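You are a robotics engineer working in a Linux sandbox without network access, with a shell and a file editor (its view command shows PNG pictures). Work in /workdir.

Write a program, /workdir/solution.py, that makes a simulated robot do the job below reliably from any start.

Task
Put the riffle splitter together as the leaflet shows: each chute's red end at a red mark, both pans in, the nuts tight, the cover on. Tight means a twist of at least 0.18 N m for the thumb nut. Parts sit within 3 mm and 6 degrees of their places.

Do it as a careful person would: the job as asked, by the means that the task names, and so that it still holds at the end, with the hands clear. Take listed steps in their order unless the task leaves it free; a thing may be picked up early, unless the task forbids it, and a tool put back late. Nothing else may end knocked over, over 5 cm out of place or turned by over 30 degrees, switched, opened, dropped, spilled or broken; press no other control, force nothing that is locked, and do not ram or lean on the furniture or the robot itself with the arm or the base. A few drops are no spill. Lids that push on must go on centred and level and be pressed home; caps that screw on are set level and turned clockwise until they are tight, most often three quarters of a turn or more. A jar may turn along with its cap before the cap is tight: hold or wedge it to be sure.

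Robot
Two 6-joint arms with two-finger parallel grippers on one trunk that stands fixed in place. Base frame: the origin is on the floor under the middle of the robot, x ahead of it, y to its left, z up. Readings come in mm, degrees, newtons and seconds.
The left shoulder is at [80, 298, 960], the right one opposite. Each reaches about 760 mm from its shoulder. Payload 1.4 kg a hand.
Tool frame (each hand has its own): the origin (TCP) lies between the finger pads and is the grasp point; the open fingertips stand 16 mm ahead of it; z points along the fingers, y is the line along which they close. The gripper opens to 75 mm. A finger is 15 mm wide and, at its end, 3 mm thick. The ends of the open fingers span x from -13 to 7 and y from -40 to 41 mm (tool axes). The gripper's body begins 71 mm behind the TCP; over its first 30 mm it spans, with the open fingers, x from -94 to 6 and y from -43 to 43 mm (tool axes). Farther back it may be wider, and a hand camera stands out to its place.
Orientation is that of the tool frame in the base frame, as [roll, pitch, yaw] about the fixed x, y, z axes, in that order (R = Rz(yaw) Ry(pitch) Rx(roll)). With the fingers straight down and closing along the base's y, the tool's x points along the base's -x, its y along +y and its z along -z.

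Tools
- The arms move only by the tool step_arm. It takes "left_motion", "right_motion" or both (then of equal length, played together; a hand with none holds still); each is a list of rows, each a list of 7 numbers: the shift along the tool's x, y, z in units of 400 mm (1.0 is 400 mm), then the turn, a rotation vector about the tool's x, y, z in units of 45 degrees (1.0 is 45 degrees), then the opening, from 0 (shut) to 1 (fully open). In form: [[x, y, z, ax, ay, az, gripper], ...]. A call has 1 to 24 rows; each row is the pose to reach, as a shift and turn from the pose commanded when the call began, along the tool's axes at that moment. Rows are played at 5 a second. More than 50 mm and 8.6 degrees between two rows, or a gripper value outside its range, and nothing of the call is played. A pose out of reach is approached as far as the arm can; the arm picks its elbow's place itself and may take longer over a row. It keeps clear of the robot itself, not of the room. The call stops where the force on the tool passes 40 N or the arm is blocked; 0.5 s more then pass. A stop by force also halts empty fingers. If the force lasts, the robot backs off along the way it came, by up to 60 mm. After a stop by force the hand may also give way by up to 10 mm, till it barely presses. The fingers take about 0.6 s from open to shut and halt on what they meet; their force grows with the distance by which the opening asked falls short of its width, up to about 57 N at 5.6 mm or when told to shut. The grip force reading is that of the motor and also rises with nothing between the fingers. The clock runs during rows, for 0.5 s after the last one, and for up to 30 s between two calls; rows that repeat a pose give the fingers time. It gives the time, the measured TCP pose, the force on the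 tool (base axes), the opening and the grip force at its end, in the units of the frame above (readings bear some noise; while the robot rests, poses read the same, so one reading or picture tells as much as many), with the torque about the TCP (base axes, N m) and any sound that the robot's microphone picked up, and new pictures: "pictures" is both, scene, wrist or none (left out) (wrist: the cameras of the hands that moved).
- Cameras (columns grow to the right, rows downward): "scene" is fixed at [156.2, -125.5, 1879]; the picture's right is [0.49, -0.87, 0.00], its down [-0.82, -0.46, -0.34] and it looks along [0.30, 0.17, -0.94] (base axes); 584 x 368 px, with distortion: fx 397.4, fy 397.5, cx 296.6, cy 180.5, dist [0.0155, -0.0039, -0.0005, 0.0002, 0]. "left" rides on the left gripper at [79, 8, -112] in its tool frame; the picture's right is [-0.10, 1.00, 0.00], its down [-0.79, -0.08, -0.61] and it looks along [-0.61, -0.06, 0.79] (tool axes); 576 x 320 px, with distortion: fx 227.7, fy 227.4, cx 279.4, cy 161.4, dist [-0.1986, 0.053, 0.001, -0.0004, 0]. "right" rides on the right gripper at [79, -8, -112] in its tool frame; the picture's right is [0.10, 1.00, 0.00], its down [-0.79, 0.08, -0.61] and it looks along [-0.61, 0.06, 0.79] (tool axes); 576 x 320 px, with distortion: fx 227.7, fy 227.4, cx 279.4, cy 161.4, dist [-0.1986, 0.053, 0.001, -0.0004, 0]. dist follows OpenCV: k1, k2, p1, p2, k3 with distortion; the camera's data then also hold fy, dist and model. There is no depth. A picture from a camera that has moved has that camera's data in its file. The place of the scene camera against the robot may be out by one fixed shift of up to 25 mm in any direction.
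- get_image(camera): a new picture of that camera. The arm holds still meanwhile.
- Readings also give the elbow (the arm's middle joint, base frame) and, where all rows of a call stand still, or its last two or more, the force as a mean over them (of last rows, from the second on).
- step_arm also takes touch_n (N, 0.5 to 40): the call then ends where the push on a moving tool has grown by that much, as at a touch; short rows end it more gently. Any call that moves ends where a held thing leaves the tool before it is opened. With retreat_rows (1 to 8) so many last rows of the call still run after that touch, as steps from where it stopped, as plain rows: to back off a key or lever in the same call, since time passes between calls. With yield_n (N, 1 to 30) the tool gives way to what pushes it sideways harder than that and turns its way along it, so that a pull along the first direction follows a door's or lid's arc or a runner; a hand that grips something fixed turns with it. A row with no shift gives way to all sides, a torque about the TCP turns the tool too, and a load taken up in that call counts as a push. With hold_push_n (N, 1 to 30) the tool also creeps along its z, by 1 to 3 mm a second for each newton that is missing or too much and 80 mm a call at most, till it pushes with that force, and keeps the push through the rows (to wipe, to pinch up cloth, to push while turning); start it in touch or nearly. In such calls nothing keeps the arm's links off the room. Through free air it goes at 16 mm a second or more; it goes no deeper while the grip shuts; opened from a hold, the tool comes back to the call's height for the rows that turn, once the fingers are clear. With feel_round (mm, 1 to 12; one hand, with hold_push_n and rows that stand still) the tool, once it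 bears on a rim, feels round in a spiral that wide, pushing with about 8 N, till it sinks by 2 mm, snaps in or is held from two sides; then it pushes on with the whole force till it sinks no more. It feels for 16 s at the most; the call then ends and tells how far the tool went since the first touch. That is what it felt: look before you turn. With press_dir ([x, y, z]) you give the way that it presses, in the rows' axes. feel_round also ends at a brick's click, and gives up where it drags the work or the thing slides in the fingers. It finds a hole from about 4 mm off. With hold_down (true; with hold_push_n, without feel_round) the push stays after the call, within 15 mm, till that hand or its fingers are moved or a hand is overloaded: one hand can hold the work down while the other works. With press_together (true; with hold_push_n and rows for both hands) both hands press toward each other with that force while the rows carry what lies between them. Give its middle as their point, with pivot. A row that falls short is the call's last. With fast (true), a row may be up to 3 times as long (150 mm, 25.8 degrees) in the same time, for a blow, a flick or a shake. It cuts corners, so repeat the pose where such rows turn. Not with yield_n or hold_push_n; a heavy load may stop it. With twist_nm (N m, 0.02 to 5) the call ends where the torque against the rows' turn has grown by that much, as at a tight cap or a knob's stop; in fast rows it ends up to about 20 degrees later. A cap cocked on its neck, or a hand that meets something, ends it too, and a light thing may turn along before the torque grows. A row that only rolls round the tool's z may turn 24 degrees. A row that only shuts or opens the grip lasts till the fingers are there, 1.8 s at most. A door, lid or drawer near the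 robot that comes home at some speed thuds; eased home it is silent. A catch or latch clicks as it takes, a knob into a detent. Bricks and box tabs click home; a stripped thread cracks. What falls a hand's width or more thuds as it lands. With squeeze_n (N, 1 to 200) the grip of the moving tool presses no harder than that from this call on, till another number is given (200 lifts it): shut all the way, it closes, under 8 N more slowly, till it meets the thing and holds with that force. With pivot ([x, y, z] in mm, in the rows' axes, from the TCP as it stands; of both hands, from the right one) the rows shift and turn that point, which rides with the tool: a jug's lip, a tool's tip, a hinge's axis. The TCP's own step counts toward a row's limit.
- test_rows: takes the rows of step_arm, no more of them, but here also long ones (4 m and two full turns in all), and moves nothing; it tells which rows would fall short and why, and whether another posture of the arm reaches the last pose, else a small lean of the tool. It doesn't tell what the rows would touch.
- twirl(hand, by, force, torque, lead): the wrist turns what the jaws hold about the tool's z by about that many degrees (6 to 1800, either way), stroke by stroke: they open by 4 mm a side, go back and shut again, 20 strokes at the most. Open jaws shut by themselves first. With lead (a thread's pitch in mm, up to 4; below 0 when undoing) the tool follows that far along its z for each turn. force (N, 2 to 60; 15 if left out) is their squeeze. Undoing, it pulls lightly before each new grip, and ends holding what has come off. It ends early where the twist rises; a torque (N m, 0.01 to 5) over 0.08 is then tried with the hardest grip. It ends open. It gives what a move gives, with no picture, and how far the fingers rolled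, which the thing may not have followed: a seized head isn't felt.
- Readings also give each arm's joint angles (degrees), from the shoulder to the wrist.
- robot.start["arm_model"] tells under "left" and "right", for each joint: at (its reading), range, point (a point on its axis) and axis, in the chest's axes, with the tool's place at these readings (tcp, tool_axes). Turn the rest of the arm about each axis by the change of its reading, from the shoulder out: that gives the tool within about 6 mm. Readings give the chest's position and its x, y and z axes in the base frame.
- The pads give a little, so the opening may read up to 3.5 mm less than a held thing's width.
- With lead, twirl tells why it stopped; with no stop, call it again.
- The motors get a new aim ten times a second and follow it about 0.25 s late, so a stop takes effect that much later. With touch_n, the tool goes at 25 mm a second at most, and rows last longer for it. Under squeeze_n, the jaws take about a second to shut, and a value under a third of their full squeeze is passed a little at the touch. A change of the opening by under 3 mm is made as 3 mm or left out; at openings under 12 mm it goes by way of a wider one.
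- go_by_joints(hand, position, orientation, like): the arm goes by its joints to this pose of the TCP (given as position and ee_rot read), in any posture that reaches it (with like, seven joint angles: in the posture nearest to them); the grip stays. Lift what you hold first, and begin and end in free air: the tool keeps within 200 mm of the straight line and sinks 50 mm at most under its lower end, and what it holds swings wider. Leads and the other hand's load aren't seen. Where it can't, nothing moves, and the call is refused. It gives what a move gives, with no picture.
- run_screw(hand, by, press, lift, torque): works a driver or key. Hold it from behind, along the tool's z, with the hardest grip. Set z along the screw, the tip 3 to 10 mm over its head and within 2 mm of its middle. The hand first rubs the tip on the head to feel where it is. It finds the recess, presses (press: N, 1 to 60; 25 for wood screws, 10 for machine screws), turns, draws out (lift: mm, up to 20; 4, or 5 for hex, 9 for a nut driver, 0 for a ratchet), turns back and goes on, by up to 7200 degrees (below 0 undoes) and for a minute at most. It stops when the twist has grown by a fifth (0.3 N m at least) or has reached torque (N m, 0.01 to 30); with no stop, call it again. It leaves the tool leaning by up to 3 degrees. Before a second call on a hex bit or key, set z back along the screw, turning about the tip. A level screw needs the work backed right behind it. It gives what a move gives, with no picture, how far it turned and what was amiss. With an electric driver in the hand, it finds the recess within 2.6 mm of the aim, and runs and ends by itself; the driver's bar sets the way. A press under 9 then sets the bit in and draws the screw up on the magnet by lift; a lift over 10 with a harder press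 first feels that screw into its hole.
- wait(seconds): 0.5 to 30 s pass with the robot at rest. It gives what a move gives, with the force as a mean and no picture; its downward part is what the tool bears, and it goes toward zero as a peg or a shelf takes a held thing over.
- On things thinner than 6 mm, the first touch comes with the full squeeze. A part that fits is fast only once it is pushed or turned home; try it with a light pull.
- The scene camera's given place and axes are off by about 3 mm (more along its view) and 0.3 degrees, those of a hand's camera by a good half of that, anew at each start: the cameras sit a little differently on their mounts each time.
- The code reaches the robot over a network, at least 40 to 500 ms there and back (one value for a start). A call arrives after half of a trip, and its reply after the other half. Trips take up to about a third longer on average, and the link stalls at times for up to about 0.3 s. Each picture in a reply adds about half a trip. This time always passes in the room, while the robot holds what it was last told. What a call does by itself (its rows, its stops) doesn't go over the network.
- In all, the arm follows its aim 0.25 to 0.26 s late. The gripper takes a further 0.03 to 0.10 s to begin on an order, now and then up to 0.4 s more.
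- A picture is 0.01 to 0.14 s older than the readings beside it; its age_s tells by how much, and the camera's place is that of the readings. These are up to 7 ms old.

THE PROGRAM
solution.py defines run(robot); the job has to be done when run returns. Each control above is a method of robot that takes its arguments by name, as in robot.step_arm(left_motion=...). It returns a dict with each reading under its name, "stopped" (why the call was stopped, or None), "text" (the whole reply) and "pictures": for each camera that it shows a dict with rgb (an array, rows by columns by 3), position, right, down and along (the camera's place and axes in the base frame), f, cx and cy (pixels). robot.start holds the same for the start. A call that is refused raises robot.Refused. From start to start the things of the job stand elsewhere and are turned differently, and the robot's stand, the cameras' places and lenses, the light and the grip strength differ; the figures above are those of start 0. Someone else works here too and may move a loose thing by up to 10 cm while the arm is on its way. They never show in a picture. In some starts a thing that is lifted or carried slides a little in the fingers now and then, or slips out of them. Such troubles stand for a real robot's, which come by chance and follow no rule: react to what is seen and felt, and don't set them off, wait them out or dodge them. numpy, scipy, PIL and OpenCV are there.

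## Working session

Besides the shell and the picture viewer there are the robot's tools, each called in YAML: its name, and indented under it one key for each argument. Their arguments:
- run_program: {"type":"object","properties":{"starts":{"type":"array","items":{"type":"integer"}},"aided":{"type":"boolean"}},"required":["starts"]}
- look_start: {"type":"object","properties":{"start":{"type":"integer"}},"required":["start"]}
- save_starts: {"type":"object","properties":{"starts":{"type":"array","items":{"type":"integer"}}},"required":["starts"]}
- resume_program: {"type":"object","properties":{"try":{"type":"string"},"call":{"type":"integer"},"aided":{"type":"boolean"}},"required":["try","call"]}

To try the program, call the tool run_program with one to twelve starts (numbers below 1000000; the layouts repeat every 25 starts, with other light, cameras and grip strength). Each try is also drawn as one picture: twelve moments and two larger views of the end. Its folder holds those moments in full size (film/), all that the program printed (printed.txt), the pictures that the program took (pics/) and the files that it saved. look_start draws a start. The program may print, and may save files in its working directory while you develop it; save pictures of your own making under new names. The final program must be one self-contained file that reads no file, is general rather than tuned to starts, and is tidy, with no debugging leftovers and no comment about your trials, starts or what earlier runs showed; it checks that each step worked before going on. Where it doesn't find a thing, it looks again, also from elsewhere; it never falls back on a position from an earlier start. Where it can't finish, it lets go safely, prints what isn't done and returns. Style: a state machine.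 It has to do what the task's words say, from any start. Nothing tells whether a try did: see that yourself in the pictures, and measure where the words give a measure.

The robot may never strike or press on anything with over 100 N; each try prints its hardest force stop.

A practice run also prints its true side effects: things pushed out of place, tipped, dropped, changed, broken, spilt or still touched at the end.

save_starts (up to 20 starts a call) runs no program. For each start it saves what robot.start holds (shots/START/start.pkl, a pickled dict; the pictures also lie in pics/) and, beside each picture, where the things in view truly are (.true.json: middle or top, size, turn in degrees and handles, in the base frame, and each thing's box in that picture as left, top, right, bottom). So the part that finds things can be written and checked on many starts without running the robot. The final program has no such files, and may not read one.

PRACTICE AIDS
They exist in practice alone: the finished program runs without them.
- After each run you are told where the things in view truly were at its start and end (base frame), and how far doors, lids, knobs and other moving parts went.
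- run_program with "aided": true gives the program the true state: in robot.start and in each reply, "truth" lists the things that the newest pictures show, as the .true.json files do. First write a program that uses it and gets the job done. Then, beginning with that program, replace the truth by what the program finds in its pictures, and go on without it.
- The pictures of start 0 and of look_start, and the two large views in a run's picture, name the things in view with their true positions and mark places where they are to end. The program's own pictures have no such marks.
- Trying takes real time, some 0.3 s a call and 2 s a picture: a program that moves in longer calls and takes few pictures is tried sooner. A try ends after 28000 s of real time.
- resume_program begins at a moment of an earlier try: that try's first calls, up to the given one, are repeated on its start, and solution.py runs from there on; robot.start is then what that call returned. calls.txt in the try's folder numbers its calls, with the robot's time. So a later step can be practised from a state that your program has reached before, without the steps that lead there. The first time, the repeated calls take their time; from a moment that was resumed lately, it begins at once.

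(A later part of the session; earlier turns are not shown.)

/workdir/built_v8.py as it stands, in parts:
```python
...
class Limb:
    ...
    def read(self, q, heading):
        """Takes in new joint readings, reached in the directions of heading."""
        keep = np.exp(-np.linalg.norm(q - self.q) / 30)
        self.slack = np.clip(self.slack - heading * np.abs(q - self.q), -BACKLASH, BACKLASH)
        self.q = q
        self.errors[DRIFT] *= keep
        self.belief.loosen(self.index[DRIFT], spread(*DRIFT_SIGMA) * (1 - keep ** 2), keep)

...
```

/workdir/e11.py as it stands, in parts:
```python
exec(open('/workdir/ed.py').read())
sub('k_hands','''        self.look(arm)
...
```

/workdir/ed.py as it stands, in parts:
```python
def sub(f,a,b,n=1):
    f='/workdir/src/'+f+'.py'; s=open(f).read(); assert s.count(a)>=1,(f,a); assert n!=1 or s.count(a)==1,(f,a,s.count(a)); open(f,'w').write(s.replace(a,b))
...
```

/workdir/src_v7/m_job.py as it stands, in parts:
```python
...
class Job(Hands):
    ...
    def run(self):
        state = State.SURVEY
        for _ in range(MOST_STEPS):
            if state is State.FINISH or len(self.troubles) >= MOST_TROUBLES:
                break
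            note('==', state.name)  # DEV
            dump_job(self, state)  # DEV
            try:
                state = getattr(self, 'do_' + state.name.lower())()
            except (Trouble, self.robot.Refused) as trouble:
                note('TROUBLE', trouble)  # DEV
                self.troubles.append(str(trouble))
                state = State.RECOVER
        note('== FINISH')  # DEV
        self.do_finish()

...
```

```bash
cd /workdir && cat > e12.py <<'EOF'
exec(open('/workdir/ed.py').read())
sub('m_job',"""            except (Trouble, self.robot.Refused) as trouble:
""","""            except (Trouble, self.robot.Refused, ValueError) as trouble:        # the last comes of a fit with nothing to go on
""")
EOF
grep -n "except (Trouble, self.robot.Refused)" -A4 src/m_job.py; python e12.py; timeout 500 python mock.py 5 2>&1 | tail -8; python build.py solution.py; cp -r src src_v8; cp solution.py built_v8.py; grep -n -i "DEV\|note(\|trial\|run 0\|start [0-9]" solution.py | head; sed -n 1765,1797p solution.py
```

```text
28:            except (Trouble, self.robot.Refused) as trouble:
29-                note('TROUBLE', trouble)  # DEV
30-                self.troubles.append(str(trouble))
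31-                state = State.RECOVER
32-        note('== FINISH')  # DEV
The splitter is assembled.
5 299 calls 856 s 28 []
undefined []
unused []
unused attrs set()
2613 lines; longest 145
            hand += [piece for tool in push.tools for piece in hand_pieces(push.arm.sign, tool, PUSH_OPENING)]
        return next(filter(None, (self.staged(part, None, hand) for part in lenient.in_the_way(hand, move.part))), None)

    def next_move(self, seats, spare):
        """The next move toward filling one of seats; an empty spare seat may serve to pass a part from arm to arm."""
        held = [arm.load() for arm in self.arms if arm.load()]
        if held:
            hopeful = held[0].kind == seats[0].kind and self.failures['since the take'] < 3
            return hopeful and self.choose(seats, held) or self.put_away(held[0])
        parts = [part for part in self.belief.parts if part.kind == seats[0].kind and part.seat in (None, *spare)]
        loose = [part for part in parts if not part.seat]
        toppled = (self.toward_upright(part) for part in loose if tilt_of(part.where()) > 45 and TOPPLED[part.kind])
        return (self.choose(seats, parts) or next(filter(None, toppled), None) or self.clearing(seats, parts)
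                or (self.choose(spare, loose) if spare and loose == parts else None))


# ---------------------------------------------------------------- looking about

RESTING = spread(.5, .5, .05, .05, .05, .5)
FRAME_VIEWS = (((-126, 90, 175), -15, 8), ((-82, 114, 150), -45, 16), ((-118, -10, 130), 0, 16))     # aim, yaw, lean
SECOND_LOOKS = ((0, 8), (-40, 20), (40, 20))                                                          # yaw, lean
CLOSE_LOOKS = (*SECOND_LOOKS, (-60, 30), (-75, 48), (-50, 48))
SIDE_VIEWS = (((-130, 240), 0, 0), ((170, 330), 0, 24), ((-60, 390), 15, 0), ((30, 420), 30, 8), ((90, 220), -30, 16),
              ((-130, 400), 0, 0), ((-120, 60), -30, 0), ((200, 430), 15, 32), ((100, 60), -30, 24))


def slab(height):
    s = Shape(5000)
    s.box((0, 1200), (-1000, 1000), (-1, height), NOTHING, False)
    return s, SAME


class Eyes:
```

run_program:
  starts: [700,701,702,703,705,706,708,711,713,716,718,721]

```text
start 700: the program ran to its end; ended at 1636 s after 514 calls; force stops 0; side effects: none; picture: runs/029_start700/film.png
truly, at the start (base frame, mm): splitter frame middle [513.0, 34.0, 805.0], turned -92.0 degrees; chute middle [364.0, 160.0, 765.0], turned 175.0 degrees; chute middle [380.0, 222.0, 765.0], turned 85.0 degrees; chute middle [379.0, 289.0, 765.0], turned 72.0 degrees; chute middle [384.0, 345.0, 765.0], turned -109.0 degrees; chute middle [411.0, 417.0, 765.0], turned 94.0 degrees; chute middle [481.0, 234.0, 765.0], turned -176.0 degrees; chute middle [478.0, 283.0, 765.0], turned 90.0 degrees; chute middle [454.0, 326.0, 765.0], turned -119.0 degrees; chute middle [475.0, 378.0, 765.0], turned -83.0 degrees; chute middle [457.0, 470.0, 765.0], turned 115.0 degrees; catch pan middle [551.0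, 309.0, 761.0], turned -91.0 degrees; catch pan middle [698.0, 376.0, 761.0], turned -119.0 degrees; hopper middle [422.0, -292.0, 763.0], turned 91.0 degrees; dust cover middle [564.0, -236.0, 756.0], turned -91.0 degrees; thumb nut middle [672.0, -215.0, 748.0], turned 116.0 degrees
truly, at the end (base frame, mm): splitter frame middle [513.0, 34.0, 805.0], turned -93.0 degrees; chute middle [513.0, 43.0, 827.0], turned -93.0 degrees; chute middle [515.0, 97.0, 827.0], turned 88.0 degrees; chute middle [513.0, 61.0, 827.0], turned 87.0 degrees; chute middle [516.0, 115.0, 827.0], turned -93.0 degrees; chute middle [510.0, -11.0, 827.0], turned 88.0 degrees; chute middle [511.0, 7.0, 827.0], turned -93.0 degrees; chute middle [509.0, -47.0, 827.0], turned 87.0 degrees; chute middle [515.0, 79.0, 827.0], turned -93.0 degrees; chute middle [510.0, -29.0, 827.0], turned -93.0 degrees; chute middle [512.0, 26.0, 827.0], turned 87.0 degrees; catch pan middle [573.0, 30.0, 769.0], turned -93.0 degrees; catch pan middle [452.0, 38.0, 769.0], turned -93.0 degrees; hopper middle [512.0, 33.0, 876.0], turned 87.0 degrees; dust cover middle [513.0, 34.0, 908.0], turned -93.0 degrees; thumb nut middle [507.0, -94.0, 865.0], turned 98.0 degrees
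The splitter is assembled.

start 701: the program ran to its end; ended at 1976 s after 630 calls; force stops 0; side effects: none; picture: runs/029_start701/film.png
truly, at the start (base frame, mm): splitter frame middle [500.0, -49.0, 805.0], turned 102.0 degrees; chute middle [387.0, 136.0, 765.0], turned -88.0 degrees; chute middle [381.0, 182.0, 765.0], turned 69.0 degrees; chute middle [397.0, 235.0, 765.0], turned 89.0 degrees; chute middle [371.0, 282.0, 765.0], turned -103.0 degrees; chute middle [407.0, 358.0, 765.0], turned -84.0 degrees; chute middle [520.0, 139.0, 765.0], turned -83.0 degrees; chute middle [601.0, 137.0, 765.0], turned 91.0 degrees; chute middle [472.0, 245.0, 765.0], turned -87.0 degrees; chute middle [482.0, 286.0, 765.0], turned -85.0 degrees; chute middle [512.0, 355.0, 765.0], turned 178.0 degrees; catch pan middle [580.0, 260.0, 761.0], turned -80.0 degrees; catch pan middle [689.0, 309.0, 761.0], turned 84.0 degrees; hopper middle [392.0, -404.0, 763.0], turned -90.0 degrees; dust cover middle [519.0, -450.0, 756.0], turned -82.0 degrees; thumb nut middle [573.0, -268.0, 748.0], turned -137.0 degrees
truly, at the end (base frame, mm): splitter frame middle [500.0, -49.0, 805.0], turned 102.0 degrees; chute middle [515.0, -128.0, 827.0], turned 102.0 degrees; chute middle [487.0, 13.0, 827.0], turned 101.0 degrees; chute middle [501.0, -58.0, 827.0], turned 102.0 degrees; chute middle [490.0, -4.0, 827.0], turned -79.0 degrees; chute middle [505.0, -75.0, 827.0], turned -78.0 degrees; chute middle [509.0, -93.0, 827.0], turned 102.0 degrees; chute middle [512.0, -111.0, 827.0], turned -78.0 degrees; chute middle [498.0, -40.0, 827.0], turned -78.0 degrees; chute middle [484.0, 31.0, 827.0], turned -78.0 degrees; chute middle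 [495.0, -22.0, 827.0], turned 101.0 degrees; catch pan middle [559.0, -36.0, 769.0], turned -79.0 degrees; catch pan middle [440.0, -61.0, 769.0], turned 101.0 degrees; hopper middle [501.0, -50.0, 876.0], turned -78.0 degrees; dust cover middle [501.0, -49.0, 908.0], turned -78.0 degrees; thumb nut middle [474.0, 77.0, 865.0], turned 111.0 degrees
truly, parts that move: brown sample box lid flap turns from 90 (shut) to 0 (open) degrees: 0 at the start, 0 to 0 on the way, 0 at the end
The splitter is assembled.

start 702: the program ran to its end; ended at 1935 s after 609 calls; force stops 0; side effects: none; picture: runs/029_start702/film.png
truly, at the start (base frame, mm): splitter frame middle [494.0, -77.0, 805.0], turned -81.0 degrees; chute middle [400.0, 132.0, 765.0], turned -88.0 degrees; chute middle [386.0, 167.0, 765.0], turned 93.0 degrees; chute middle [384.0, 257.0, 765.0], turned 49.0 degrees; chute middle [347.0, 341.0, 765.0], turned -130.0 degrees; chute middle [422.0, 417.0, 765.0], turned 127.0 degrees; chute middle [470.0, 135.0, 765.0], turned -101.0 degrees; chute middle [405.0, 207.0, 765.0], turned 80.0 degrees; chute middle [456.0, 288.0, 765.0], turned -68.0 degrees; chute middle [416.0, 345.0, 765.0], turned -75.0 degrees; chute middle [493.0, 366.0, 765.0], turned 4.0 degrees; catch pan middle [559.0, 249.0, 761.0], turned -90.0 degrees; catch pan middle [701.0, 272.0, 761.0], turned 106.0 degrees; hopper middle [403.0, -433.0, 763.0], turned -96.0 degrees; dust cover middle [554.0, -412.0, 756.0], turned -89.0 degrees; thumb nut middle [657.0, -338.0, 748.0], turned -28.0 degrees
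truly, at the end (base frame, mm): splitter frame middle [494.0, -77.0, 805.0], turned -81.0 degrees; chute middle [492.0, -68.0, 827.0], turned -81.0 degrees; chute middle [495.0, -85.0, 827.0], turned 99.0 degrees; chute middle [484.0, -14.0, 827.0], turned 99.0 degrees; chute middle [497.0, -104.0, 827.0], turned -81.0 degrees; chute middle [507.0, -157.0, 827.0], turned 99.0 degrees; chute middle [481.0, 3.0, 827.0], turned -81.0 degrees; chute middle [490.0, -50.0, 827.0], turned 99.0 degrees; chute middle [500.0, -121.0, 827.0], turned 98.0 degrees; chute middle [503.0, -139.0, 827.0], turned -81.0 degrees; chute middle [487.0, -32.0, 827.0], turned -81.0 degrees; catch pan middle [555.0, -68.0, 769.0], turned -82.0 degrees; catch pan middle [433.0, -86.0, 769.0], turned 99.0 degrees; hopper middle [494.0, -78.0, 876.0], turned -81.0 degrees; dust cover middle [494.0, -77.0, 908.0], turned -80.0 degrees; thumb nut middle [473.0, 50.0, 865.0], turned -55.0 degrees
truly, parts that move: brown sample box lid flap turns from 90 (shut) to 0 (open) degrees: 0 at the start, 0 to 0 on the way, 0 at the end
The splitter is assembled.

start 703: the program ran to its end; ended at 1884 s after 505 calls; force stops 0; side effects: none; picture: runs/029_start703/film.png
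truly, at the start (base frame, mm): splitter frame middle [503.0, -72.0, 805.0], turned -97.0 degrees; chute middle [376.0, 135.0, 765.0], turned -79.0 degrees; chute middle [370.0, 173.0, 765.0], turned 95.0 degrees; chute middle [399.0, 224.0, 765.0], turned 104.0 degrees; chute middle [381.0, 265.0, 765.0], turned -82.0 degrees; chute middle [404.0, 368.0, 765.0], turned 112.0 degrees; chute middle [457.0, 116.0, 765.0], turned 109.0 degrees; chute middle [477.0, 163.0, 765.0], turned 108.0 degrees; chute middle [479.0, 215.0, 765.0], turned -88.0 degrees; chute middle [453.0, 310.0, 765.0], turned 65.0 degrees; chute middle [496.0, 410.0, 765.0], turned -3.0 degrees; catch pan middle [572.0, 243.0, 761.0], turned -87.0 degrees; catch pan middle [696.0, 269.0, 761.0], turned -101.0 degrees; hopper middle [428.0, -439.0, 763.0], turned -88.0 degrees; dust cover middle [543.0, -370.0, 756.0], turned -90.0 degrees; thumb nut middle [624.0, -267.0, 748.0], turned 179.0 degrees
truly, at the end (base frame, mm): splitter frame middle [501.0, -71.0, 805.0], turned -98.0 degrees; chute middle [507.0, -27.0, 827.0], turned -98.0 degrees; chute middle [505.0, -44.0, 827.0], turned 82.0 degrees; chute middle [499.0, -80.0, 827.0], turned 82.0 degrees; chute middle [512.0, 9.0, 827.0], turned -98.0 degrees; chute middle [494.0, -116.0, 827.0], turned 82.0 degrees; chute middle [492.0, -133.0, 827.0], turned -98.0 degrees; chute middle [489.0, -151.0, 827.0], turned 82.0 degrees; chute middle [502.0, -62.0, 827.0], turned -98.0 degrees; chute middle [509.0, -9.0, 827.0], turned 82.0 degrees; chute middle [497.0, -97.0, 827.0], turned -98.0 degrees; catch pan middle [562.0, -79.0, 769.0], turned -97.0 degrees; catch pan middle [440.0, -63.0, 769.0], turned -99.0 degrees; hopper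 middle [501.0, -72.0, 876.0], turned -99.0 degrees; dust cover middle [500.0, -71.0, 908.0], turned -99.0 degrees; thumb nut middle [519.0, 56.0, 865.0], turned 133.0 degrees
The splitter is assembled.

start 705: the program ran to its end; ended at 1688 s after 489 calls; force stops 0; side effects: none; picture: runs/029_start705/film.png
truly, at the start (base frame, mm): splitter frame middle [524.0, 16.0, 805.0], turned -91.0 degrees; chute middle [388.0, 205.0, 765.0], turned -166.0 degrees; chute middle [339.0, 257.0, 765.0], turned 168.0 degrees; chute middle [378.0, 325.0, 765.0], turned 179.0 degrees; chute middle [378.0, 419.0, 765.0], turned -83.0 degrees; chute middle [424.0, 463.0, 765.0], turned 87.0 degrees; chute middle [468.0, 200.0, 765.0], turned 60.0 degrees; chute middle [450.0, 260.0, 765.0], turned -7.0 degrees; chute middle [417.0, 330.0, 765.0], turned 11.0 degrees; chute middle [472.0, 371.0, 765.0], turned -98.0 degrees; chute middle [531.0, 455.0, 765.0], turned -81.0 degrees; catch pan middle [584.0, 301.0, 761.0], turned -90.0 degrees; catch pan middle [668.0, 350.0, 761.0], turned -92.0 degrees; hopper middle [409.0, -334.0, 763.0], turned -89.0 degrees; dust cover middle [540.0, -257.0, 756.0], turned -88.0 degrees; thumb nut middle [641.0, -255.0, 748.0], turned -99.0 degrees
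truly, at the end (base frame, mm): splitter frame middle [524.0, 16.0, 805.0], turned -91.0 degrees; chute middle [522.0, -47.0, 827.0], turned -91.0 degrees; chute middle [524.0, 25.0, 827.0], turned -92.0 degrees; chute middle [525.0, 79.0, 827.0], turned 89.0 degrees; chute middle [525.0, 60.0, 827.0], turned -91.0 degrees; chute middle [524.0, 6.0, 827.0], turned 89.0 degrees; chute middle [524.0, 43.0, 827.0], turned 88.0 degrees; chute middle [522.0, -29.0, 827.0], turned 89.0 degrees; chute middle [525.0, 97.0, 827.0], turned -91.0 degrees; chute middle [523.0, -11.0, 827.0], turned -91.0 degrees; chute middle [522.0, -65.0, 827.0], turned 89.0 degrees; catch pan middle [586.0, 14.0, 769.0], turned -92.0 degrees; catch pan middle [462.0, 18.0, 769.0], turned -92.0 degrees; hopper middle [525.0, 16.0, 876.0], turned -92.0 degrees; dust cover middle [525.0, 16.0, 908.0], turned -91.0 degrees; thumb nut middle [527.0, 144.0, 865.0], turned -162.0 degrees
The splitter is assembled.

start 706: the program ran to its end; ended at 1756 s after 558 calls; force stops 0; side effects: none; picture: runs/029_start706/film.png
truly, at the start (base frame, mm): splitter frame middle [503.0, -76.0, 805.0], turned 92.0 degrees; chute middle [430.0, 138.0, 765.0], turned -85.0 degrees; chute middle [378.0, 171.0, 765.0], turned 88.0 degrees; chute middle [392.0, 213.0, 765.0], turned 65.0 degrees; chute middle [410.0, 269.0, 765.0], turned -65.0 degrees; chute middle [445.0, 386.0, 765.0], turned 109.0 degrees; chute middle [532.0, 108.0, 765.0], turned -88.0 degrees; chute middle [482.0, 195.0, 765.0], turned -79.0 degrees; chute middle [478.0, 231.0, 765.0], turned -90.0 degrees; chute middle [483.0, 298.0, 765.0], turned 101.0 degrees; chute middle [514.0, 383.0, 765.0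], turned -72.0 degrees; catch pan middle [563.0, 229.0, 761.0], turned -88.0 degrees; catch pan middle [691.0, 249.0, 761.0], turned -53.0 degrees; hopper middle [408.0, -401.0, 763.0], turned -93.0 degrees; dust cover middle [543.0, -403.0, 756.0], turned -97.0 degrees; thumb nut middle [682.0, -316.0, 748.0], turned -93.0 degrees
truly, at the end (base frame, mm): splitter frame middle [502.0, -76.0, 805.0], turned 92.0 degrees; chute middle [504.0, -157.0, 827.0], turned 92.0 degrees; chute middle [503.0, -121.0, 827.0], turned 92.0 degrees; chute middle [500.0, -14.0, 827.0], turned 92.0 degrees; chute middle [500.0, 4.0, 827.0], turned -88.0 degrees; chute middle [502.0, -85.0, 827.0], turned 92.0 degrees; chute middle [505.0, -139.0, 827.0], turned -89.0 degrees; chute middle [503.0, -67.0, 827.0], turned -89.0 degrees; chute middle [503.0, -103.0, 827.0], turned -88.0 degrees; chute middle [502.0, -49.0, 827.0], turned 92.0 degrees; chute middle [501.0, -31.0, 827.0], turned -88.0 degrees; catch pan middle [564.0, -76.0, 769.0], turned -89.0 degrees; catch pan middle [441.0, -79.0, 769.0], turned -89.0 degrees; hopper middle [503.0, -77.0, 876.0], turned -88.0 degrees; dust cover middle [503.0, -76.0, 908.0], turned -88.0 degrees; thumb nut middle [506.0, -204.0, 865.0], turned -91.0 degrees
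The splitter is assembled.

start 708: the program ran to its end; ended at 262 s after 125 calls; force stops 0; side effects: none; picture: runs/029_start708/film.png
truly, at the start (base frame, mm): splitter frame middle [508.0, -20.0, 805.0], turned -90.0 degrees; chute middle [405.0, 190.0, 765.0], turned 94.0 degrees; chute middle [395.0, 230.0, 765.0], turned 94.0 degrees; chute middle [335.0, 259.0, 765.0], turned -179.0 degrees; chute middle [398.0, 301.0, 765.0], turned -73.0 degrees; chute middle [367.0, 354.0, 765.0], turned -83.0 degrees; chute middle [537.0, 176.0, 765.0], turned -112.0 degrees; chute middle [490.0, 235.0, 765.0], turned 61.0 degrees; chute middle [491.0, 283.0, 765.0], turned -92.0 degrees; chute middle [464.0, 362.0, 765.0], turned -80.0 degrees; chute middle [476.0, 423.0, 765.0], turned -51.0 degrees; catch pan middle [570.0, 322.0, 761.0], turned -92.0 degrees; catch pan middle [661.0, 336.0, 761.0], turned -98.0 degrees; hopper middle [387.0, -421.0, 763.0], turned 87.0 degrees; dust cover middle [526.0, -334.0, 756.0], turned -100.0 degrees; thumb nut middle [696.0, -334.0, 748.0], turned 78.0 degrees
truly, at the end (base frame, mm): splitter frame middle [508.0, -20.0, 805.0], turned -90.0 degrees; chute middle [405.0, 190.0, 765.0], turned 94.0 degrees; chute middle [395.0, 230.0, 765.0], turned 94.0 degrees; chute middle [335.0, 259.0, 765.0], turned -179.0 degrees; chute middle [398.0, 301.0, 765.0], turned -73.0 degrees; chute middle [367.0, 354.0, 765.0], turned -83.0 degrees; chute middle [537.0, 176.0, 765.0], turned -112.0 degrees; chute middle [490.0, 235.0, 765.0], turned 61.0 degrees; chute middle [491.0, 283.0, 765.0], turned -92.0 degrees; chute middle [464.0, 362.0, 765.0], turned -80.0 degrees; chute middle [476.0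, 423.0, 765.0], turned -51.0 degrees; catch pan middle [570.0, 322.0, 761.0], turned -92.0 degrees; catch pan middle [661.0, 336.0, 761.0], turned -98.0 degrees; hopper middle [387.0, -421.0, 763.0], turned 87.0 degrees; dust cover middle [526.0, -334.0, 756.0], turned -100.0 degrees; thumb nut middle [595.0, -200.0, 748.0], turned -14.0 degrees
Not done: the far pan is not in place; the near pan is not in place; the chute 1 is not in place; the chute 3 is not in place; the chute 5 is not in place; the chute 7 is not in place; the chute 9 is not in place; the chute 2 is not in place; the chute 4 is not in place; the chute 6 is not in place; the chute 8 is not in place; the chute 10 is not in place; the hopper is not in place; the left nut is not in place; the right nut is not in place; the cover is not in place. Last trouble: the left camera does not make out the frame.

start 711: the program ran to its end; ended at 2102 s after 676 calls; force stops 0; side effects: none; picture: runs/029_start711/film.png
truly, at the start (base frame, mm): splitter frame middle [499.0, -72.0, 805.0], turned 99.0 degrees; chute middle [388.0, 131.0, 765.0], turned -82.0 degrees; chute middle [409.0, 192.0, 765.0], turned 71.0 degrees; chute middle [398.0, 236.0, 765.0], turned 94.0 degrees; chute middle [399.0, 282.0, 765.0], turned -83.0 degrees; chute middle [387.0, 353.0, 765.0], turned 40.0 degrees; chute middle [472.0, 125.0, 765.0], turned -83.0 degrees; chute middle [557.0, 120.0, 765.0], turned -118.0 degrees; chute middle [497.0, 229.0, 765.0], turned -132.0 degrees; chute middle [495.0, 282.0, 765.0], turned -82.0 degrees; chute middle [460.0, 380.0, 765.0], turned -53.0 degrees; catch pan middle [575.0, 244.0, 761.0], turned -88.0 degrees; catch pan middle [674.0, 256.0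, 761.0], turned -101.0 degrees; hopper middle [414.0, -402.0, 763.0], turned -85.0 degrees; dust cover middle [543.0, -370.0, 756.0], turned -90.0 degrees; thumb nut middle [676.0, -335.0, 748.0], turned -102.0 degrees
truly, at the end (base frame, mm): splitter frame middle [497.0, -74.0, 805.0], turned 98.0 degrees; chute middle [503.0, -118.0, 827.0], turned 98.0 degrees; chute middle [494.0, -48.0, 827.0], turned 98.0 degrees; chute middle [507.0, -155.0, 827.0], turned 98.0 degrees; chute middle [498.0, -83.0, 827.0], turned 98.0 degrees; chute middle [488.0, -12.0, 827.0], turned 98.0 degrees; chute middle [496.0, -65.0, 827.0], turned -82.0 degrees; chute middle [490.0, -30.0, 827.0], turned -82.0 degrees; chute middle [500.0, -101.0, 827.0], turned -82.0 degrees; chute middle [505.0, -136.0, 827.0], turned -82.0 degrees; chute middle [485.0, 6.0, 827.0], turned -82.0 degrees; catch pan middle [560.0, -67.0, 769.0], turned -82.0 degrees; catch pan middle [436.0, -81.0, 769.0], turned -82.0 degrees; hopper middle [497.0, -75.0, 876.0], turned -82.0 degrees; dust cover middle [497.0, -74.0, 908.0], turned -82.0 degrees; thumb nut middle [514.0, -201.0, 865.0], turned -91.0 degrees
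The splitter is assembled.

start 713: the program ran to its end; ended at 1689 s after 453 calls; force stops 0; side effects: none; picture: runs/029_start713/film.png
truly, at the start (base frame, mm): splitter frame middle [533.0, -6.0, 805.0], turned -89.0 degrees; chute middle [406.0, 186.0, 765.0], turned -40.0 degrees; chute middle [379.0, 238.0, 765.0], turned 92.0 degrees; chute middle [368.0, 286.0, 765.0], turned -96.0 degrees; chute middle [392.0, 368.0, 765.0], turned 109.0 degrees; chute middle [459.0, 403.0, 765.0], turned 45.0 degrees; chute middle [516.0, 166.0, 765.0], turned -83.0 degrees; chute middle [478.0, 225.0, 765.0], turned 86.0 degrees; chute middle [452.0, 270.0, 765.0], turned 61.0 degrees; chute middle [477.0, 325.0, 765.0], turned -82.0 degrees; chute middle [524.0, 424.0, 765.0], turned -156.0 degrees; catch pan middle [568.0, 290.0, 761.0], turned -90.0 degrees; catch pan middle [687.0, 348.0, 761.0], turned -111.0 degrees; hopper middle [403.0, -384.0, 763.0], turned -93.0 degrees; dust cover middle [524.0, -335.0, 756.0], turned -91.0 degrees; thumb nut middle [623.0, -295.0, 748.0], turned -8.0 degrees
truly, at the end (base frame, mm): splitter frame middle [532.0, -6.0, 805.0], turned -90.0 degrees; chute middle [531.0, 75.0, 827.0], turned -90.0 degrees; chute middle [533.0, -51.0, 827.0], turned 90.0 degrees; chute middle [532.0, 3.0, 827.0], turned -90.0 degrees; chute middle [532.0, 21.0, 827.0], turned 90.0 degrees; chute middle [532.0, 57.0, 827.0], turned 90.0 degrees; chute middle [533.0, -69.0, 827.0], turned -90.0 degrees; chute middle [533.0, -88.0, 827.0], turned 91.0 degrees; chute middle [533.0, -15.0, 827.0], turned 90.0 degrees; chute middle [533.0, -34.0, 827.0], turned -90.0 degrees; chute middle [532.0, 39.0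, 827.0], turned -90.0 degrees; catch pan middle [595.0, -7.0, 769.0], turned -89.0 degrees; catch pan middle [471.0, -6.0, 769.0], turned -89.0 degrees; hopper middle [533.0, -7.0, 876.0], turned -90.0 degrees; dust cover middle [533.0, -6.0, 908.0], turned -89.0 degrees; thumb nut middle [532.0, 122.0, 865.0], turned -98.0 degrees
truly, parts that move: brown sample box lid flap turns from 90 (shut) to 0 (open) degrees: 0 at the start, 0 to 0 on the way, 0 at the end
The splitter is assembled.

start 716: the program ran to its end; ended at 1898 s after 509 calls; force stops 0; side effects: none; picture: runs/029_start716/film.png
truly, at the start (base frame, mm): splitter frame middle [517.0, 39.0, 805.0], turned -93.0 degrees; chute middle [371.0, 228.0, 765.0], turned -92.0 degrees; chute middle [374.0, 279.0, 765.0], turned -14.0 degrees; chute middle [379.0, 338.0, 765.0], turned 100.0 degrees; chute middle [396.0, 414.0, 765.0], turned -89.0 degrees; chute middle [357.0, 468.0, 765.0], turned -144.0 degrees; chute middle [459.0, 244.0, 765.0], turned -76.0 degrees; chute middle [471.0, 287.0, 765.0], turned 89.0 degrees; chute middle [472.0, 325.0, 765.0], turned -90.0 degrees; chute middle [506.0, 422.0, 765.0], turned -77.0 degrees; chute middle [534.0, 474.0, 765.0], turned -112.0 degrees; catch pan middle [575.0, 292.0, 761.0], turned -97.0 degrees; catch pan middle [701.0, 362.0, 761.0], turned -112.0 degrees; hopper middle [421.0, -276.0, 763.0], turned 94.0 degrees; dust cover middle [543.0, -270.0, 756.0], turned -90.0 degrees; thumb nut middle [655.0, -285.0, 748.0], turned 9.0 degrees
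truly, at the end (base frame, mm): splitter frame middle [517.0, 39.0, 805.0], turned -93.0 degrees; chute middle [518.0, 48.0, 827.0], turned -93.0 degrees; chute middle [519.0, 85.0, 827.0], turned -93.0 degrees; chute middle [516.0, 30.0, 827.0], turned 87.0 degrees; chute middle [515.0, 12.0, 827.0], turned -93.0 degrees; chute middle [514.0, -24.0, 827.0], turned -94.0 degrees; chute middle [522.0, 120.0, 827.0], turned -93.0 degrees; chute middle [520.0, 102.0, 827.0], turned 87.0 degrees; chute middle [514.0, -6.0, 827.0], turned 87.0 degrees; chute middle [519.0, 66.0, 827.0], turned 87.0 degrees; chute middle [512.0, -41.0, 827.0], turned 87.0 degrees; catch pan middle [579.0, 35.0, 769.0], turned -94.0 degrees; catch pan middle [457.0, 44.0, 769.0], turned -93.0 degrees; hopper middle [518.0, 39.0, 876.0], turned 87.0 degrees; dust cover middle [518.0, 40.0, 908.0], turned -93.0 degrees; thumb nut middle [510.0, -89.0, 865.0], turned 25.0 degrees
The splitter is assembled.

start 718: the program ran to its end; ended at 1515 s after 492 calls; force stops 0; side effects: none; picture: runs/029_start718/film.png
truly, at the start (base frame, mm): splitter frame middle [477.0, -39.0, 805.0], turned -90.0 degrees; chute middle [312.0, 197.0, 765.0], turned -82.0 degrees; chute middle [391.0, 218.0, 765.0], turned 66.0 degrees; chute middle [325.0, 283.0, 765.0], turned -75.0 degrees; chute middle [313.0, 332.0, 765.0], turned 116.0 degrees; chute middle [348.0, 377.0, 765.0], turned -98.0 degrees; chute middle [465.0, 138.0, 765.0], turned -99.0 degrees; chute middle [453.0, 208.0, 765.0], turned 14.0 degrees; chute middle [388.0, 280.0, 765.0], turned 27.0 degrees; chute middle [421.0, 341.0, 765.0], turned -95.0 degrees; chute middle [391.0, 431.0, 765.0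], turned 71.0 degrees; catch pan middle [518.0, 290.0, 761.0], turned -90.0 degrees; catch pan middle [648.0, 315.0, 761.0], turned 65.0 degrees; hopper middle [364.0, -380.0, 763.0], turned -92.0 degrees; dust cover middle [504.0, -322.0, 756.0], turned -88.0 degrees; thumb nut middle [638.0, -273.0, 748.0], turned -60.0 degrees
truly, at the end (base frame, mm): splitter frame middle [476.0, -39.0, 805.0], turned -90.0 degrees; chute middle [476.0, 42.0, 827.0], turned -90.0 degrees; chute middle [477.0, -84.0, 827.0], turned 90.0 degrees; chute middle [477.0, -30.0, 827.0], turned -90.0 degrees; chute middle [476.0, -48.0, 827.0], turned 90.0 degrees; chute middle [476.0, -66.0, 827.0], turned -90.0 degrees; chute middle [476.0, -101.0, 827.0], turned -90.0 degrees; chute middle [476.0, -120.0, 827.0], turned 91.0 degrees; chute middle [477.0, -12.0, 827.0], turned 90.0 degrees; chute middle [476.0, 6.0, 827.0], turned -90.0 degrees; chute middle [476.0, 24.0, 827.0], turned 90.0 degrees; catch pan middle [537.0, -40.0, 769.0], turned -90.0 degrees; catch pan middle [416.0, -38.0, 769.0], turned 90.0 degrees; hopper middle [476.0, -39.0, 876.0], turned -90.0 degrees; dust cover middle [476.0, -38.0, 908.0], turned -90.0 degrees; thumb nut middle [477.0, -167.0, 865.0], turned -105.0 degrees
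The splitter is assembled.

start 721: the program ran to its end; ended at 2048 s after 569 calls; force stops 1, the hardest at 40 N; side effects: none; picture: runs/029_start721/film.png
truly, at the start (base frame, mm): splitter frame middle [527.0, 38.0, 805.0], turned -85.0 degrees; chute middle [369.0, 143.0, 765.0], turned -41.0 degrees; chute middle [376.0, 297.0, 765.0], turned 90.0 degrees; chute middle [374.0, 216.0, 765.0], turned 88.0 degrees; chute middle [411.0, 348.0, 765.0], turned 18.0 degrees; chute middle [398.0, 459.0, 765.0], turned -147.0 degrees; chute middle [440.0, 234.0, 765.0], turned 127.0 degrees; chute middle [522.0, 218.0, 765.0], turned 99.0 degrees; chute middle [445.0, 295.0, 765.0], turned -97.0 degrees; chute middle [488.0, 340.0, 765.0], turned -108.0 degrees; chute middle [533.0, 476.0, 765.0], turned 163.0 degrees; catch pan middle [567.0, 344.0, 761.0], turned -91.0 degrees; catch pan middle [647.0, 345.0, 761.0], turned -90.0 degrees; hopper middle [416.0, -285.0, 763.0], turned -89.0 degrees; dust cover middle [560.0, -247.0, 756.0], turned -94.0 degrees; thumb nut middle [674.0, -282.0, 748.0], turned 55.0 degrees
truly, at the end (base frame, mm): splitter frame middle [527.0, 37.0, 805.0], turned -85.0 degrees; chute middle [520.0, 119.0, 827.0], turned -85.0 degrees; chute middle [527.0, 29.0, 827.0], turned 95.0 degrees; chute middle [525.0, 65.0, 827.0], turned 94.0 degrees; chute middle [523.0, 82.0, 827.0], turned -84.0 degrees; chute middle [532.0, -25.0, 827.0], turned -86.0 degrees; chute middle [521.0, 100.0, 827.0], turned 95.0 degrees; chute middle [533.0, -44.0, 827.0], turned 95.0 degrees; chute middle [529.0, 11.0, 827.0], turned -85.0 degrees; chute middle [526.0, 46.0, 827.0], turned -85.0 degrees; chute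 middle [530.0, -7.0, 827.0], turned 95.0 degrees; catch pan middle [588.0, 41.0, 769.0], turned -86.0 degrees; catch pan middle [466.0, 34.0, 769.0], turned -85.0 degrees; hopper middle [528.0, 38.0, 876.0], turned -85.0 degrees; dust cover middle [528.0, 39.0, 908.0], turned -85.0 degrees; thumb nut middle [516.0, 165.0, 865.0], turned -19.0 degrees
The splitter is assembled.
```

```bash
cd /workdir && ls runs/029_start708 runs/029_start708/pics | head -40 && head -20 runs/029_start708/calls.txt | cut -c1-200; cat multi.py; cat rp.py
```

```text
runs/029_start708:
calls.txt
film
film.png
pics
printed.txt
solution.py

runs/029_start708/pics:
000_left.json
000_left.png
000_right.json
000_right.png
000_scene.json
000_scene.png
001_scene.json
001_scene.png
004_scene.json
004_scene.png
005_left.json
005_left.png
006_left.json
006_left.png
007_left.json
007_left.png
009_left.json
009_left.png
010_right.json
010_right.png
011_left.json
011_left.png
013_left.json
013_left.png
014_left.json
014_left.png
016_right.json
016_right.png
017_left.json
017_left.png
018_left.json
1 0.1 s get_image
2 3.1 s step_arm
3 4.5 s step_arm
4 4.7 s get_image
5 4.9 s get_image
6 9.2 s step_arm
7 11.9 s step_arm
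8 15.2 s step_arm
9 15.5 s get_image
10 17.4 s step_arm
11 20.0 s step_arm
12 23.3 s step_arm
13 23.6 s get_image
14 25.5 s step_arm
15 28.1 s step_arm
16 31.5 s step_arm
17 31.8 s get_image
18 33.7 s step_arm
19 36.4 s step_arm
20 39.8 s step_arm
import sys,cv2,glob,numpy as np
# multi.py "018_start6:12,13 018_start12:14" cols scale [crop]
o=[]
for spec in sys.argv[1].split():
    r,idx=spec.split(':')
    for i in eval('['+idx+']'):
        im=cv2.imread(f'/workdir/runs/{r}/obs/{i:03d}.jpg')
        if len(sys.argv)>4: x0,x1,y0,y1=eval(sys.argv[4]); im=im[y0:y1,x0:x1].copy(); cv2.putText(im,f'{i}',(5,25),0,.8,(0,255,255),2)
        sc=float(sys.argv[3]); o.append(cv2.resize(im,None,fx=sc,fy=sc,interpolation=cv2.INTER_AREA if sc<1 else cv2.INTER_CUBIC))
cols=int(sys.argv[2])
while len(o)%cols: o.append(np.zeros_like(o[0]))
cv2.imwrite('/workdir/tmp/a.png',np.vstack([np.hstack(o[i:i+cols]) for i in range(0,len(o),cols)]))
# offline replay of a run from a saved state; replies come from the tape whatever is asked
import os
os.environ['DEVLOG']='/dev/null'; os.environ['DEVOBS']='/workdir/runs/tmp/obs'
exec(open('/workdir/replay.py').read()); exec(open('/workdir/devlog.py').read())
dump_job=lambda *a:None
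class End(Exception): pass
class Taped:
    Refused=KeyError
    def __init__(s,T,n,last): s.T,s.n,s.last_n,s.clock=T,n,last,0; s.start=T[0]
    def nxt(s,**k):
        s.n+=1
        if s.n>s.last_n: raise End
        return loaded(s.T[s.n])
    step_arm=get_image=nxt
def resume(run,name,last):
    T=tape(run); f=glob.glob(f'/workdir/runs/{run}/states/{name}*')[0]
    R=ROB[0]=Taped(T,int(os.path.basename(f)[:4]),last); J=load_job(f,R)
    return J,R,T
def walk(J,T,n0,n1,each):
    """Feeds replies n0+1..n1 to the arms; each(n,arm) is called for those with a picture."""
    for n in range(n0+1,n1+1):
        for arm in J.arms:
            if arm.side+'_position' in T[n]:
                if np.abs(joints_for(arm.sign,read_pose(T[n],arm.side))-arm.q).max()>.01 or arm.side in (T[n].get('pictures') or {}) or abs(T[n][arm.side+'_width']-arm.width)>1:
                    head(arm,T[n])
                    if arm.picture: each(n,arm)
import sys; LOG=sys.stdout
```

View /workdir/runs/029_start708/film.png

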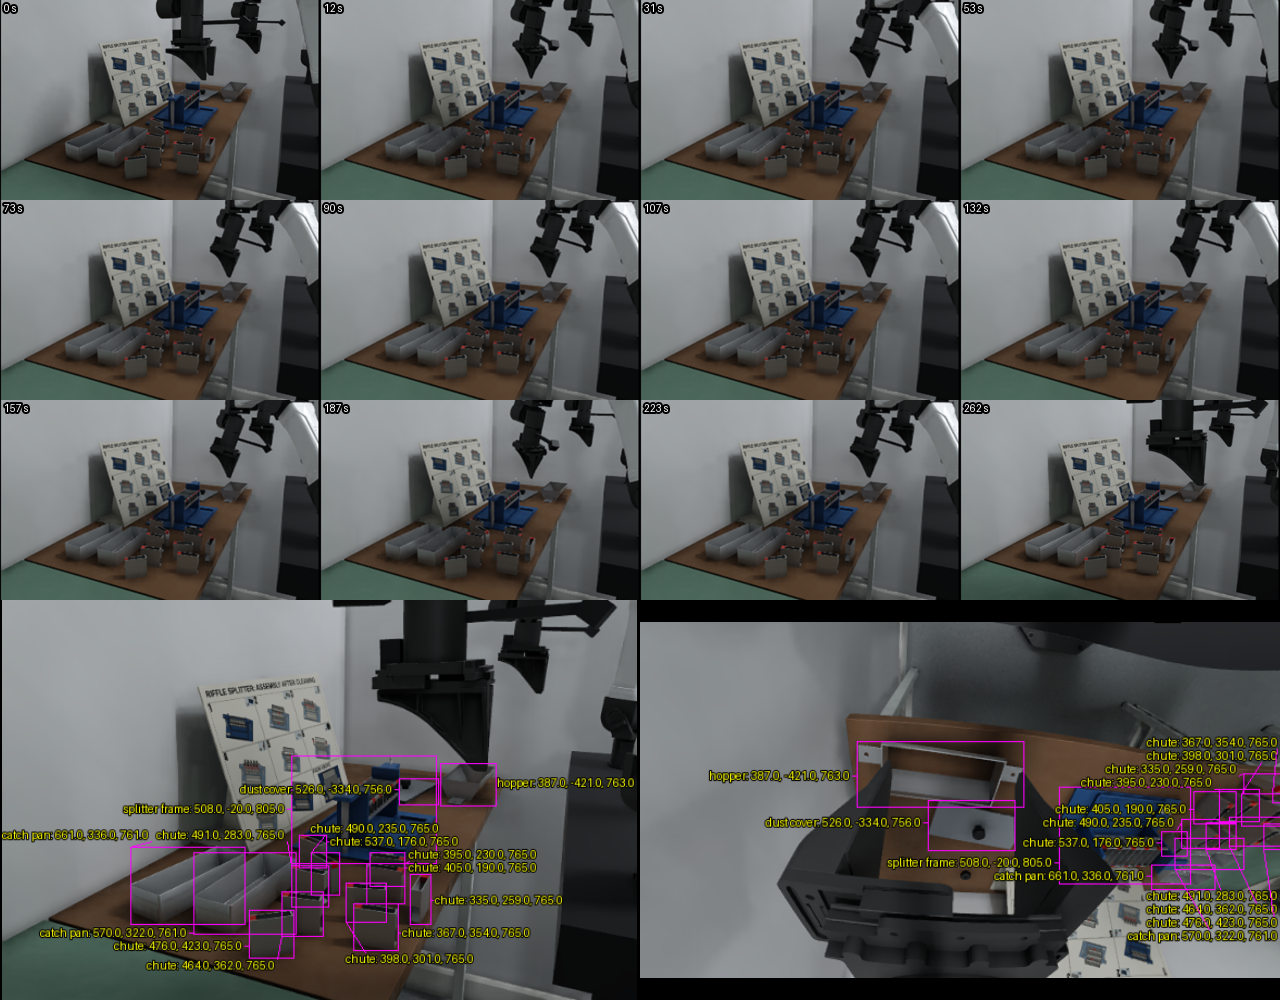

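```bash
cd /workdir && python - <<'EOF'
import cv2,numpy as np
p='runs/029_start708/pics/'
ims=[cv2.imread(p+n+'.png') for n in ('001_scene','004_scene','005_left','006_left','007_left','009_left')]
ims=[cv2.resize(i,(576,int(i.shape[0]*576/i.shape[1])))[:360] for i in ims]
ims=[np.pad(i,((0,360-i.shape[0]),(0,0),(0,0))) for i in ims]
cv2.imwrite('tmp/a.png',np.vstack([np.hstack(ims[i:i+2]) for i in range(0,6,2)]))
EOF
cat runs/029_start708/pics/006_left.json; cat replay.py | head -40; cat devlog.py | head -70
```

```text
{"position": [256.7, 74.6, 1070.6], "right": [0.3496, 0.9369, 0.0087], "down": [0.6517, -0.2498, 0.7162], "along": [0.6731, -0.2447, -0.6978], "f": 227.7, "cx": 279.4, "cy": 161.4, "fy": 227.4, "dist": [-0.1986, 0.053, 0.001, -0.0004, 0], "model": "radial", "age_s": 0.022}# offline: walks through a run's tape; yields (call number, reply with pictures loaded)
exec(open('/workdir/dev.py').read())
from PIL import Image
def note(*a): print(*[np.round(x,2) if isinstance(x,(np.ndarray,float)) else x for x in a])
def snap(*a): pass
def tape(run):
    d=glob.glob(f'/workdir/runs/{run}')[0]; f=open(d+'/tape.pkl','rb'); out=[]
    files=sorted(glob.glob(d+'/pics/*.png'),key=lambda p:int(os.path.basename(p).split('_')[0]))
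    by=defaultdict(list)
    for p in files: by[os.path.basename(p)[:-4].split('_')[1]].append(p)
    while True:
        try: out.append(pickle.load(f))
        except EOFError: break
    for rep in out:
        for c,p in (rep.get('pictures') or {}).items():
            path=by[c].pop(0) if by[c] else None
            p['path']=path
    return out
def loaded(rep):
    for c,p in (rep.get('pictures') or {}).items():
        if p.get('rgb') is None: p['rgb']=np.array(Image.open(p['path']).convert('RGB'))
    return rep
class Fake:
    def __init__(s,T): s.start=loaded(T[0]); s.Refused=RuntimeError
def head(arm,rep):
    q=joints_for(arm.sign,read_pose(rep,arm.side)); d=q-arm.q
    arm.heading=np.where(np.abs(d)>.1,np.sign(d),arm.heading); arm.take(loaded(rep))
# dev-only: a robot wrapper that logs, and overlays of every observation
class Capped(BaseException): pass
class Logged:
    def __init__(self, robot):
        self.r=robot; self.start=robot.start; self.Refused=robot.Refused; self.n=0; self.t=0; self.clock=robot.start['clock']; self.last=robot.start; self.cap=1100; self.hook=None; self.truth=None
        self.tape=open('tape.pkl','wb'); pickle.dump(dict(robot.start),self.tape)
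    def __getattr__(self, name):
        f=getattr(self.r,name)
        def call(**k):
            if self.n>=self.cap: raise Capped
            if self.hook: k=self.hook(name,k) or k
            t=time.time(); rep=f(**k); self.truth=rep.get('truth') or self.truth; self.t+=time.time()-t; self.n+=1; self.clock=rep.get('clock',self.clock); self.last=rep
            pickle.dump({a:(b if a!='pictures' or not b else {c:{**p,'rgb':None} for c,p in b.items()}) for a,b in rep.items()},self.tape); self.tape.flush()
            if rep.get('stopped'): note('STOPPED',rep['stopped'][:90])
            for key in rep:
                if key not in self.start and key not in ('stopped','text','pictures','truth') and 'mean' not in key and 'allow a turn' not in key and key!='taken' and not key.lstrip().startswith('stop'): note('KEY',key,str(rep[key])[:90])
            return rep
        return call
LOG=open(os.environ.get('DEVLOG','log.txt'),'w'); ROB=[None]; SHOT=[0]; T0=time.time(); OBS=os.environ.get('DEVOBS','obs')
def note(*a):
    print(f'[{ROB[0].n} {ROB[0].clock:.0f}s {time.time()-T0:.0f}r]' if ROB[0] else '',*[np.round(x,2) if isinstance(x,(np.ndarray,float)) else x for x in a],file=LOG,flush=True)
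def snap(B,view,limb,found,tag=''):
    os.makedirs(OBS,exist_ok=True); SHOT[0]+=1
    im=draw(B,view,limb,found)[::-1,::-1,::-1].copy(); cv2.putText(im,f'{SHOT[0]} {tag}',(5,25),0,.8,(0,255,255),2)
    cv2.imwrite(f'{OBS}/{SHOT[0]:03d}.jpg',im,[1,85])
    note('pic',SHOT[0],tag,' '.join(f'{p.kind[:2]}:{p.shown}/{p.match:.2f}' for p,*_ in found))
def which_start():
    return int(os.getcwd().split('start')[-1].split('_')[0])
def dump_state(E,name='state.pkl'):
    pickle.dump(dict(parts=[(p.kind,p.where()) for p in E.belief.parts],bench=(E.bench.pose,E.bench.half),errors=[a.errors for a in E.arms],height=E.belief.height,leaflet=E.belief.walls[1][1],label=E.label_votes,seen=E.bench.seen.astype(np.uint8),bare=E.bench.bare.astype(np.uint8)),open(name,'wb'))
def dump_job(J,state):
    """State at the start of each state, so that a try can be resumed there."""
    if state.name not in ('CHOOSE','TAKE','FIT','TIGHTEN','SEARCH','PUSH','RECOVER','INSPECT','SET_DOWN'): return
    os.makedirs('states',exist_ok=True)
    shared={id(s):('shape',k) for k,s in SHAPES.items()}; shared[id(J.robot)]=('robot',)
    class P(pickle.Pickler):
        def persistent_id(self,o): return shared.get(id(o))
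        def reducer_override(self,o):
            if isinstance(o,type) and o.__name__ in OWN: return str,('@'+o.__name__,)
            if type(o).__name__ in OWN and not isinstance(o,type):
                if isinstance(o,tuple): return list,(['@'+type(o).__name__,*o],)
                return dict,(),None,None,iter([('@',type(o).__name__),*[(k,v) for k,v in vars(o).items() if k not in('picture','reply')]])
            return NotImplemented
    try:
        tight=J.tight; J.tight=[J.belief.parts.index(n) for n in tight if n in J.belief.parts]; fails=J.failures; J.failures=Counter(); ex=J.examined; J.examined=[]
        with open(f'states/{ROB[0].n:04d}_{state.name}.pkl','wb') as f: P(f).dump(J)
    except Exception as e: note('dump failed',repr(e))
    J.tight=tight; J.failures=fails; J.examined=ex
OWN={'Job','Belief','Arm','Part','Bench','Shape','Seat','Move','Grip'}
def load_job(path,robot):
    class U(pickle.Unpickler):
        def persistent_load(self,p): return SHAPES[p[1]] if p[0]=='shape' else robot
    seen={}
    def fix(o):
        if id(o) in seen: return seen[id(o)][0]
        if isinstance(o,dict) and '@' in o:
            n=object.__new__(globals()[o['@']]); seen[id(o)]=n,o
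            for k,v in o.items():
                if k!='@': setattr(n,k,fix(v))
            return n
        if isinstance(o,list) and o and isinstance(o[0],str) and o[0][0]=='@': n=globals()[o[0][1:]](*map(fix,o[1:]))
        elif type(o) in (list,tuple): n=type(o)(map(fix,o))
        else: return o
        seen[id(o)]=n,o; return n
    J=fix(U(open(path,'rb')).load()); J.tight={J.belief.parts[i] for i in J.tight}
    for a in J.arms: a.picture=None
    J.examined=set(); J.__dict__.setdefault('losses',Counter())
    return J

def truth(J,part):
```

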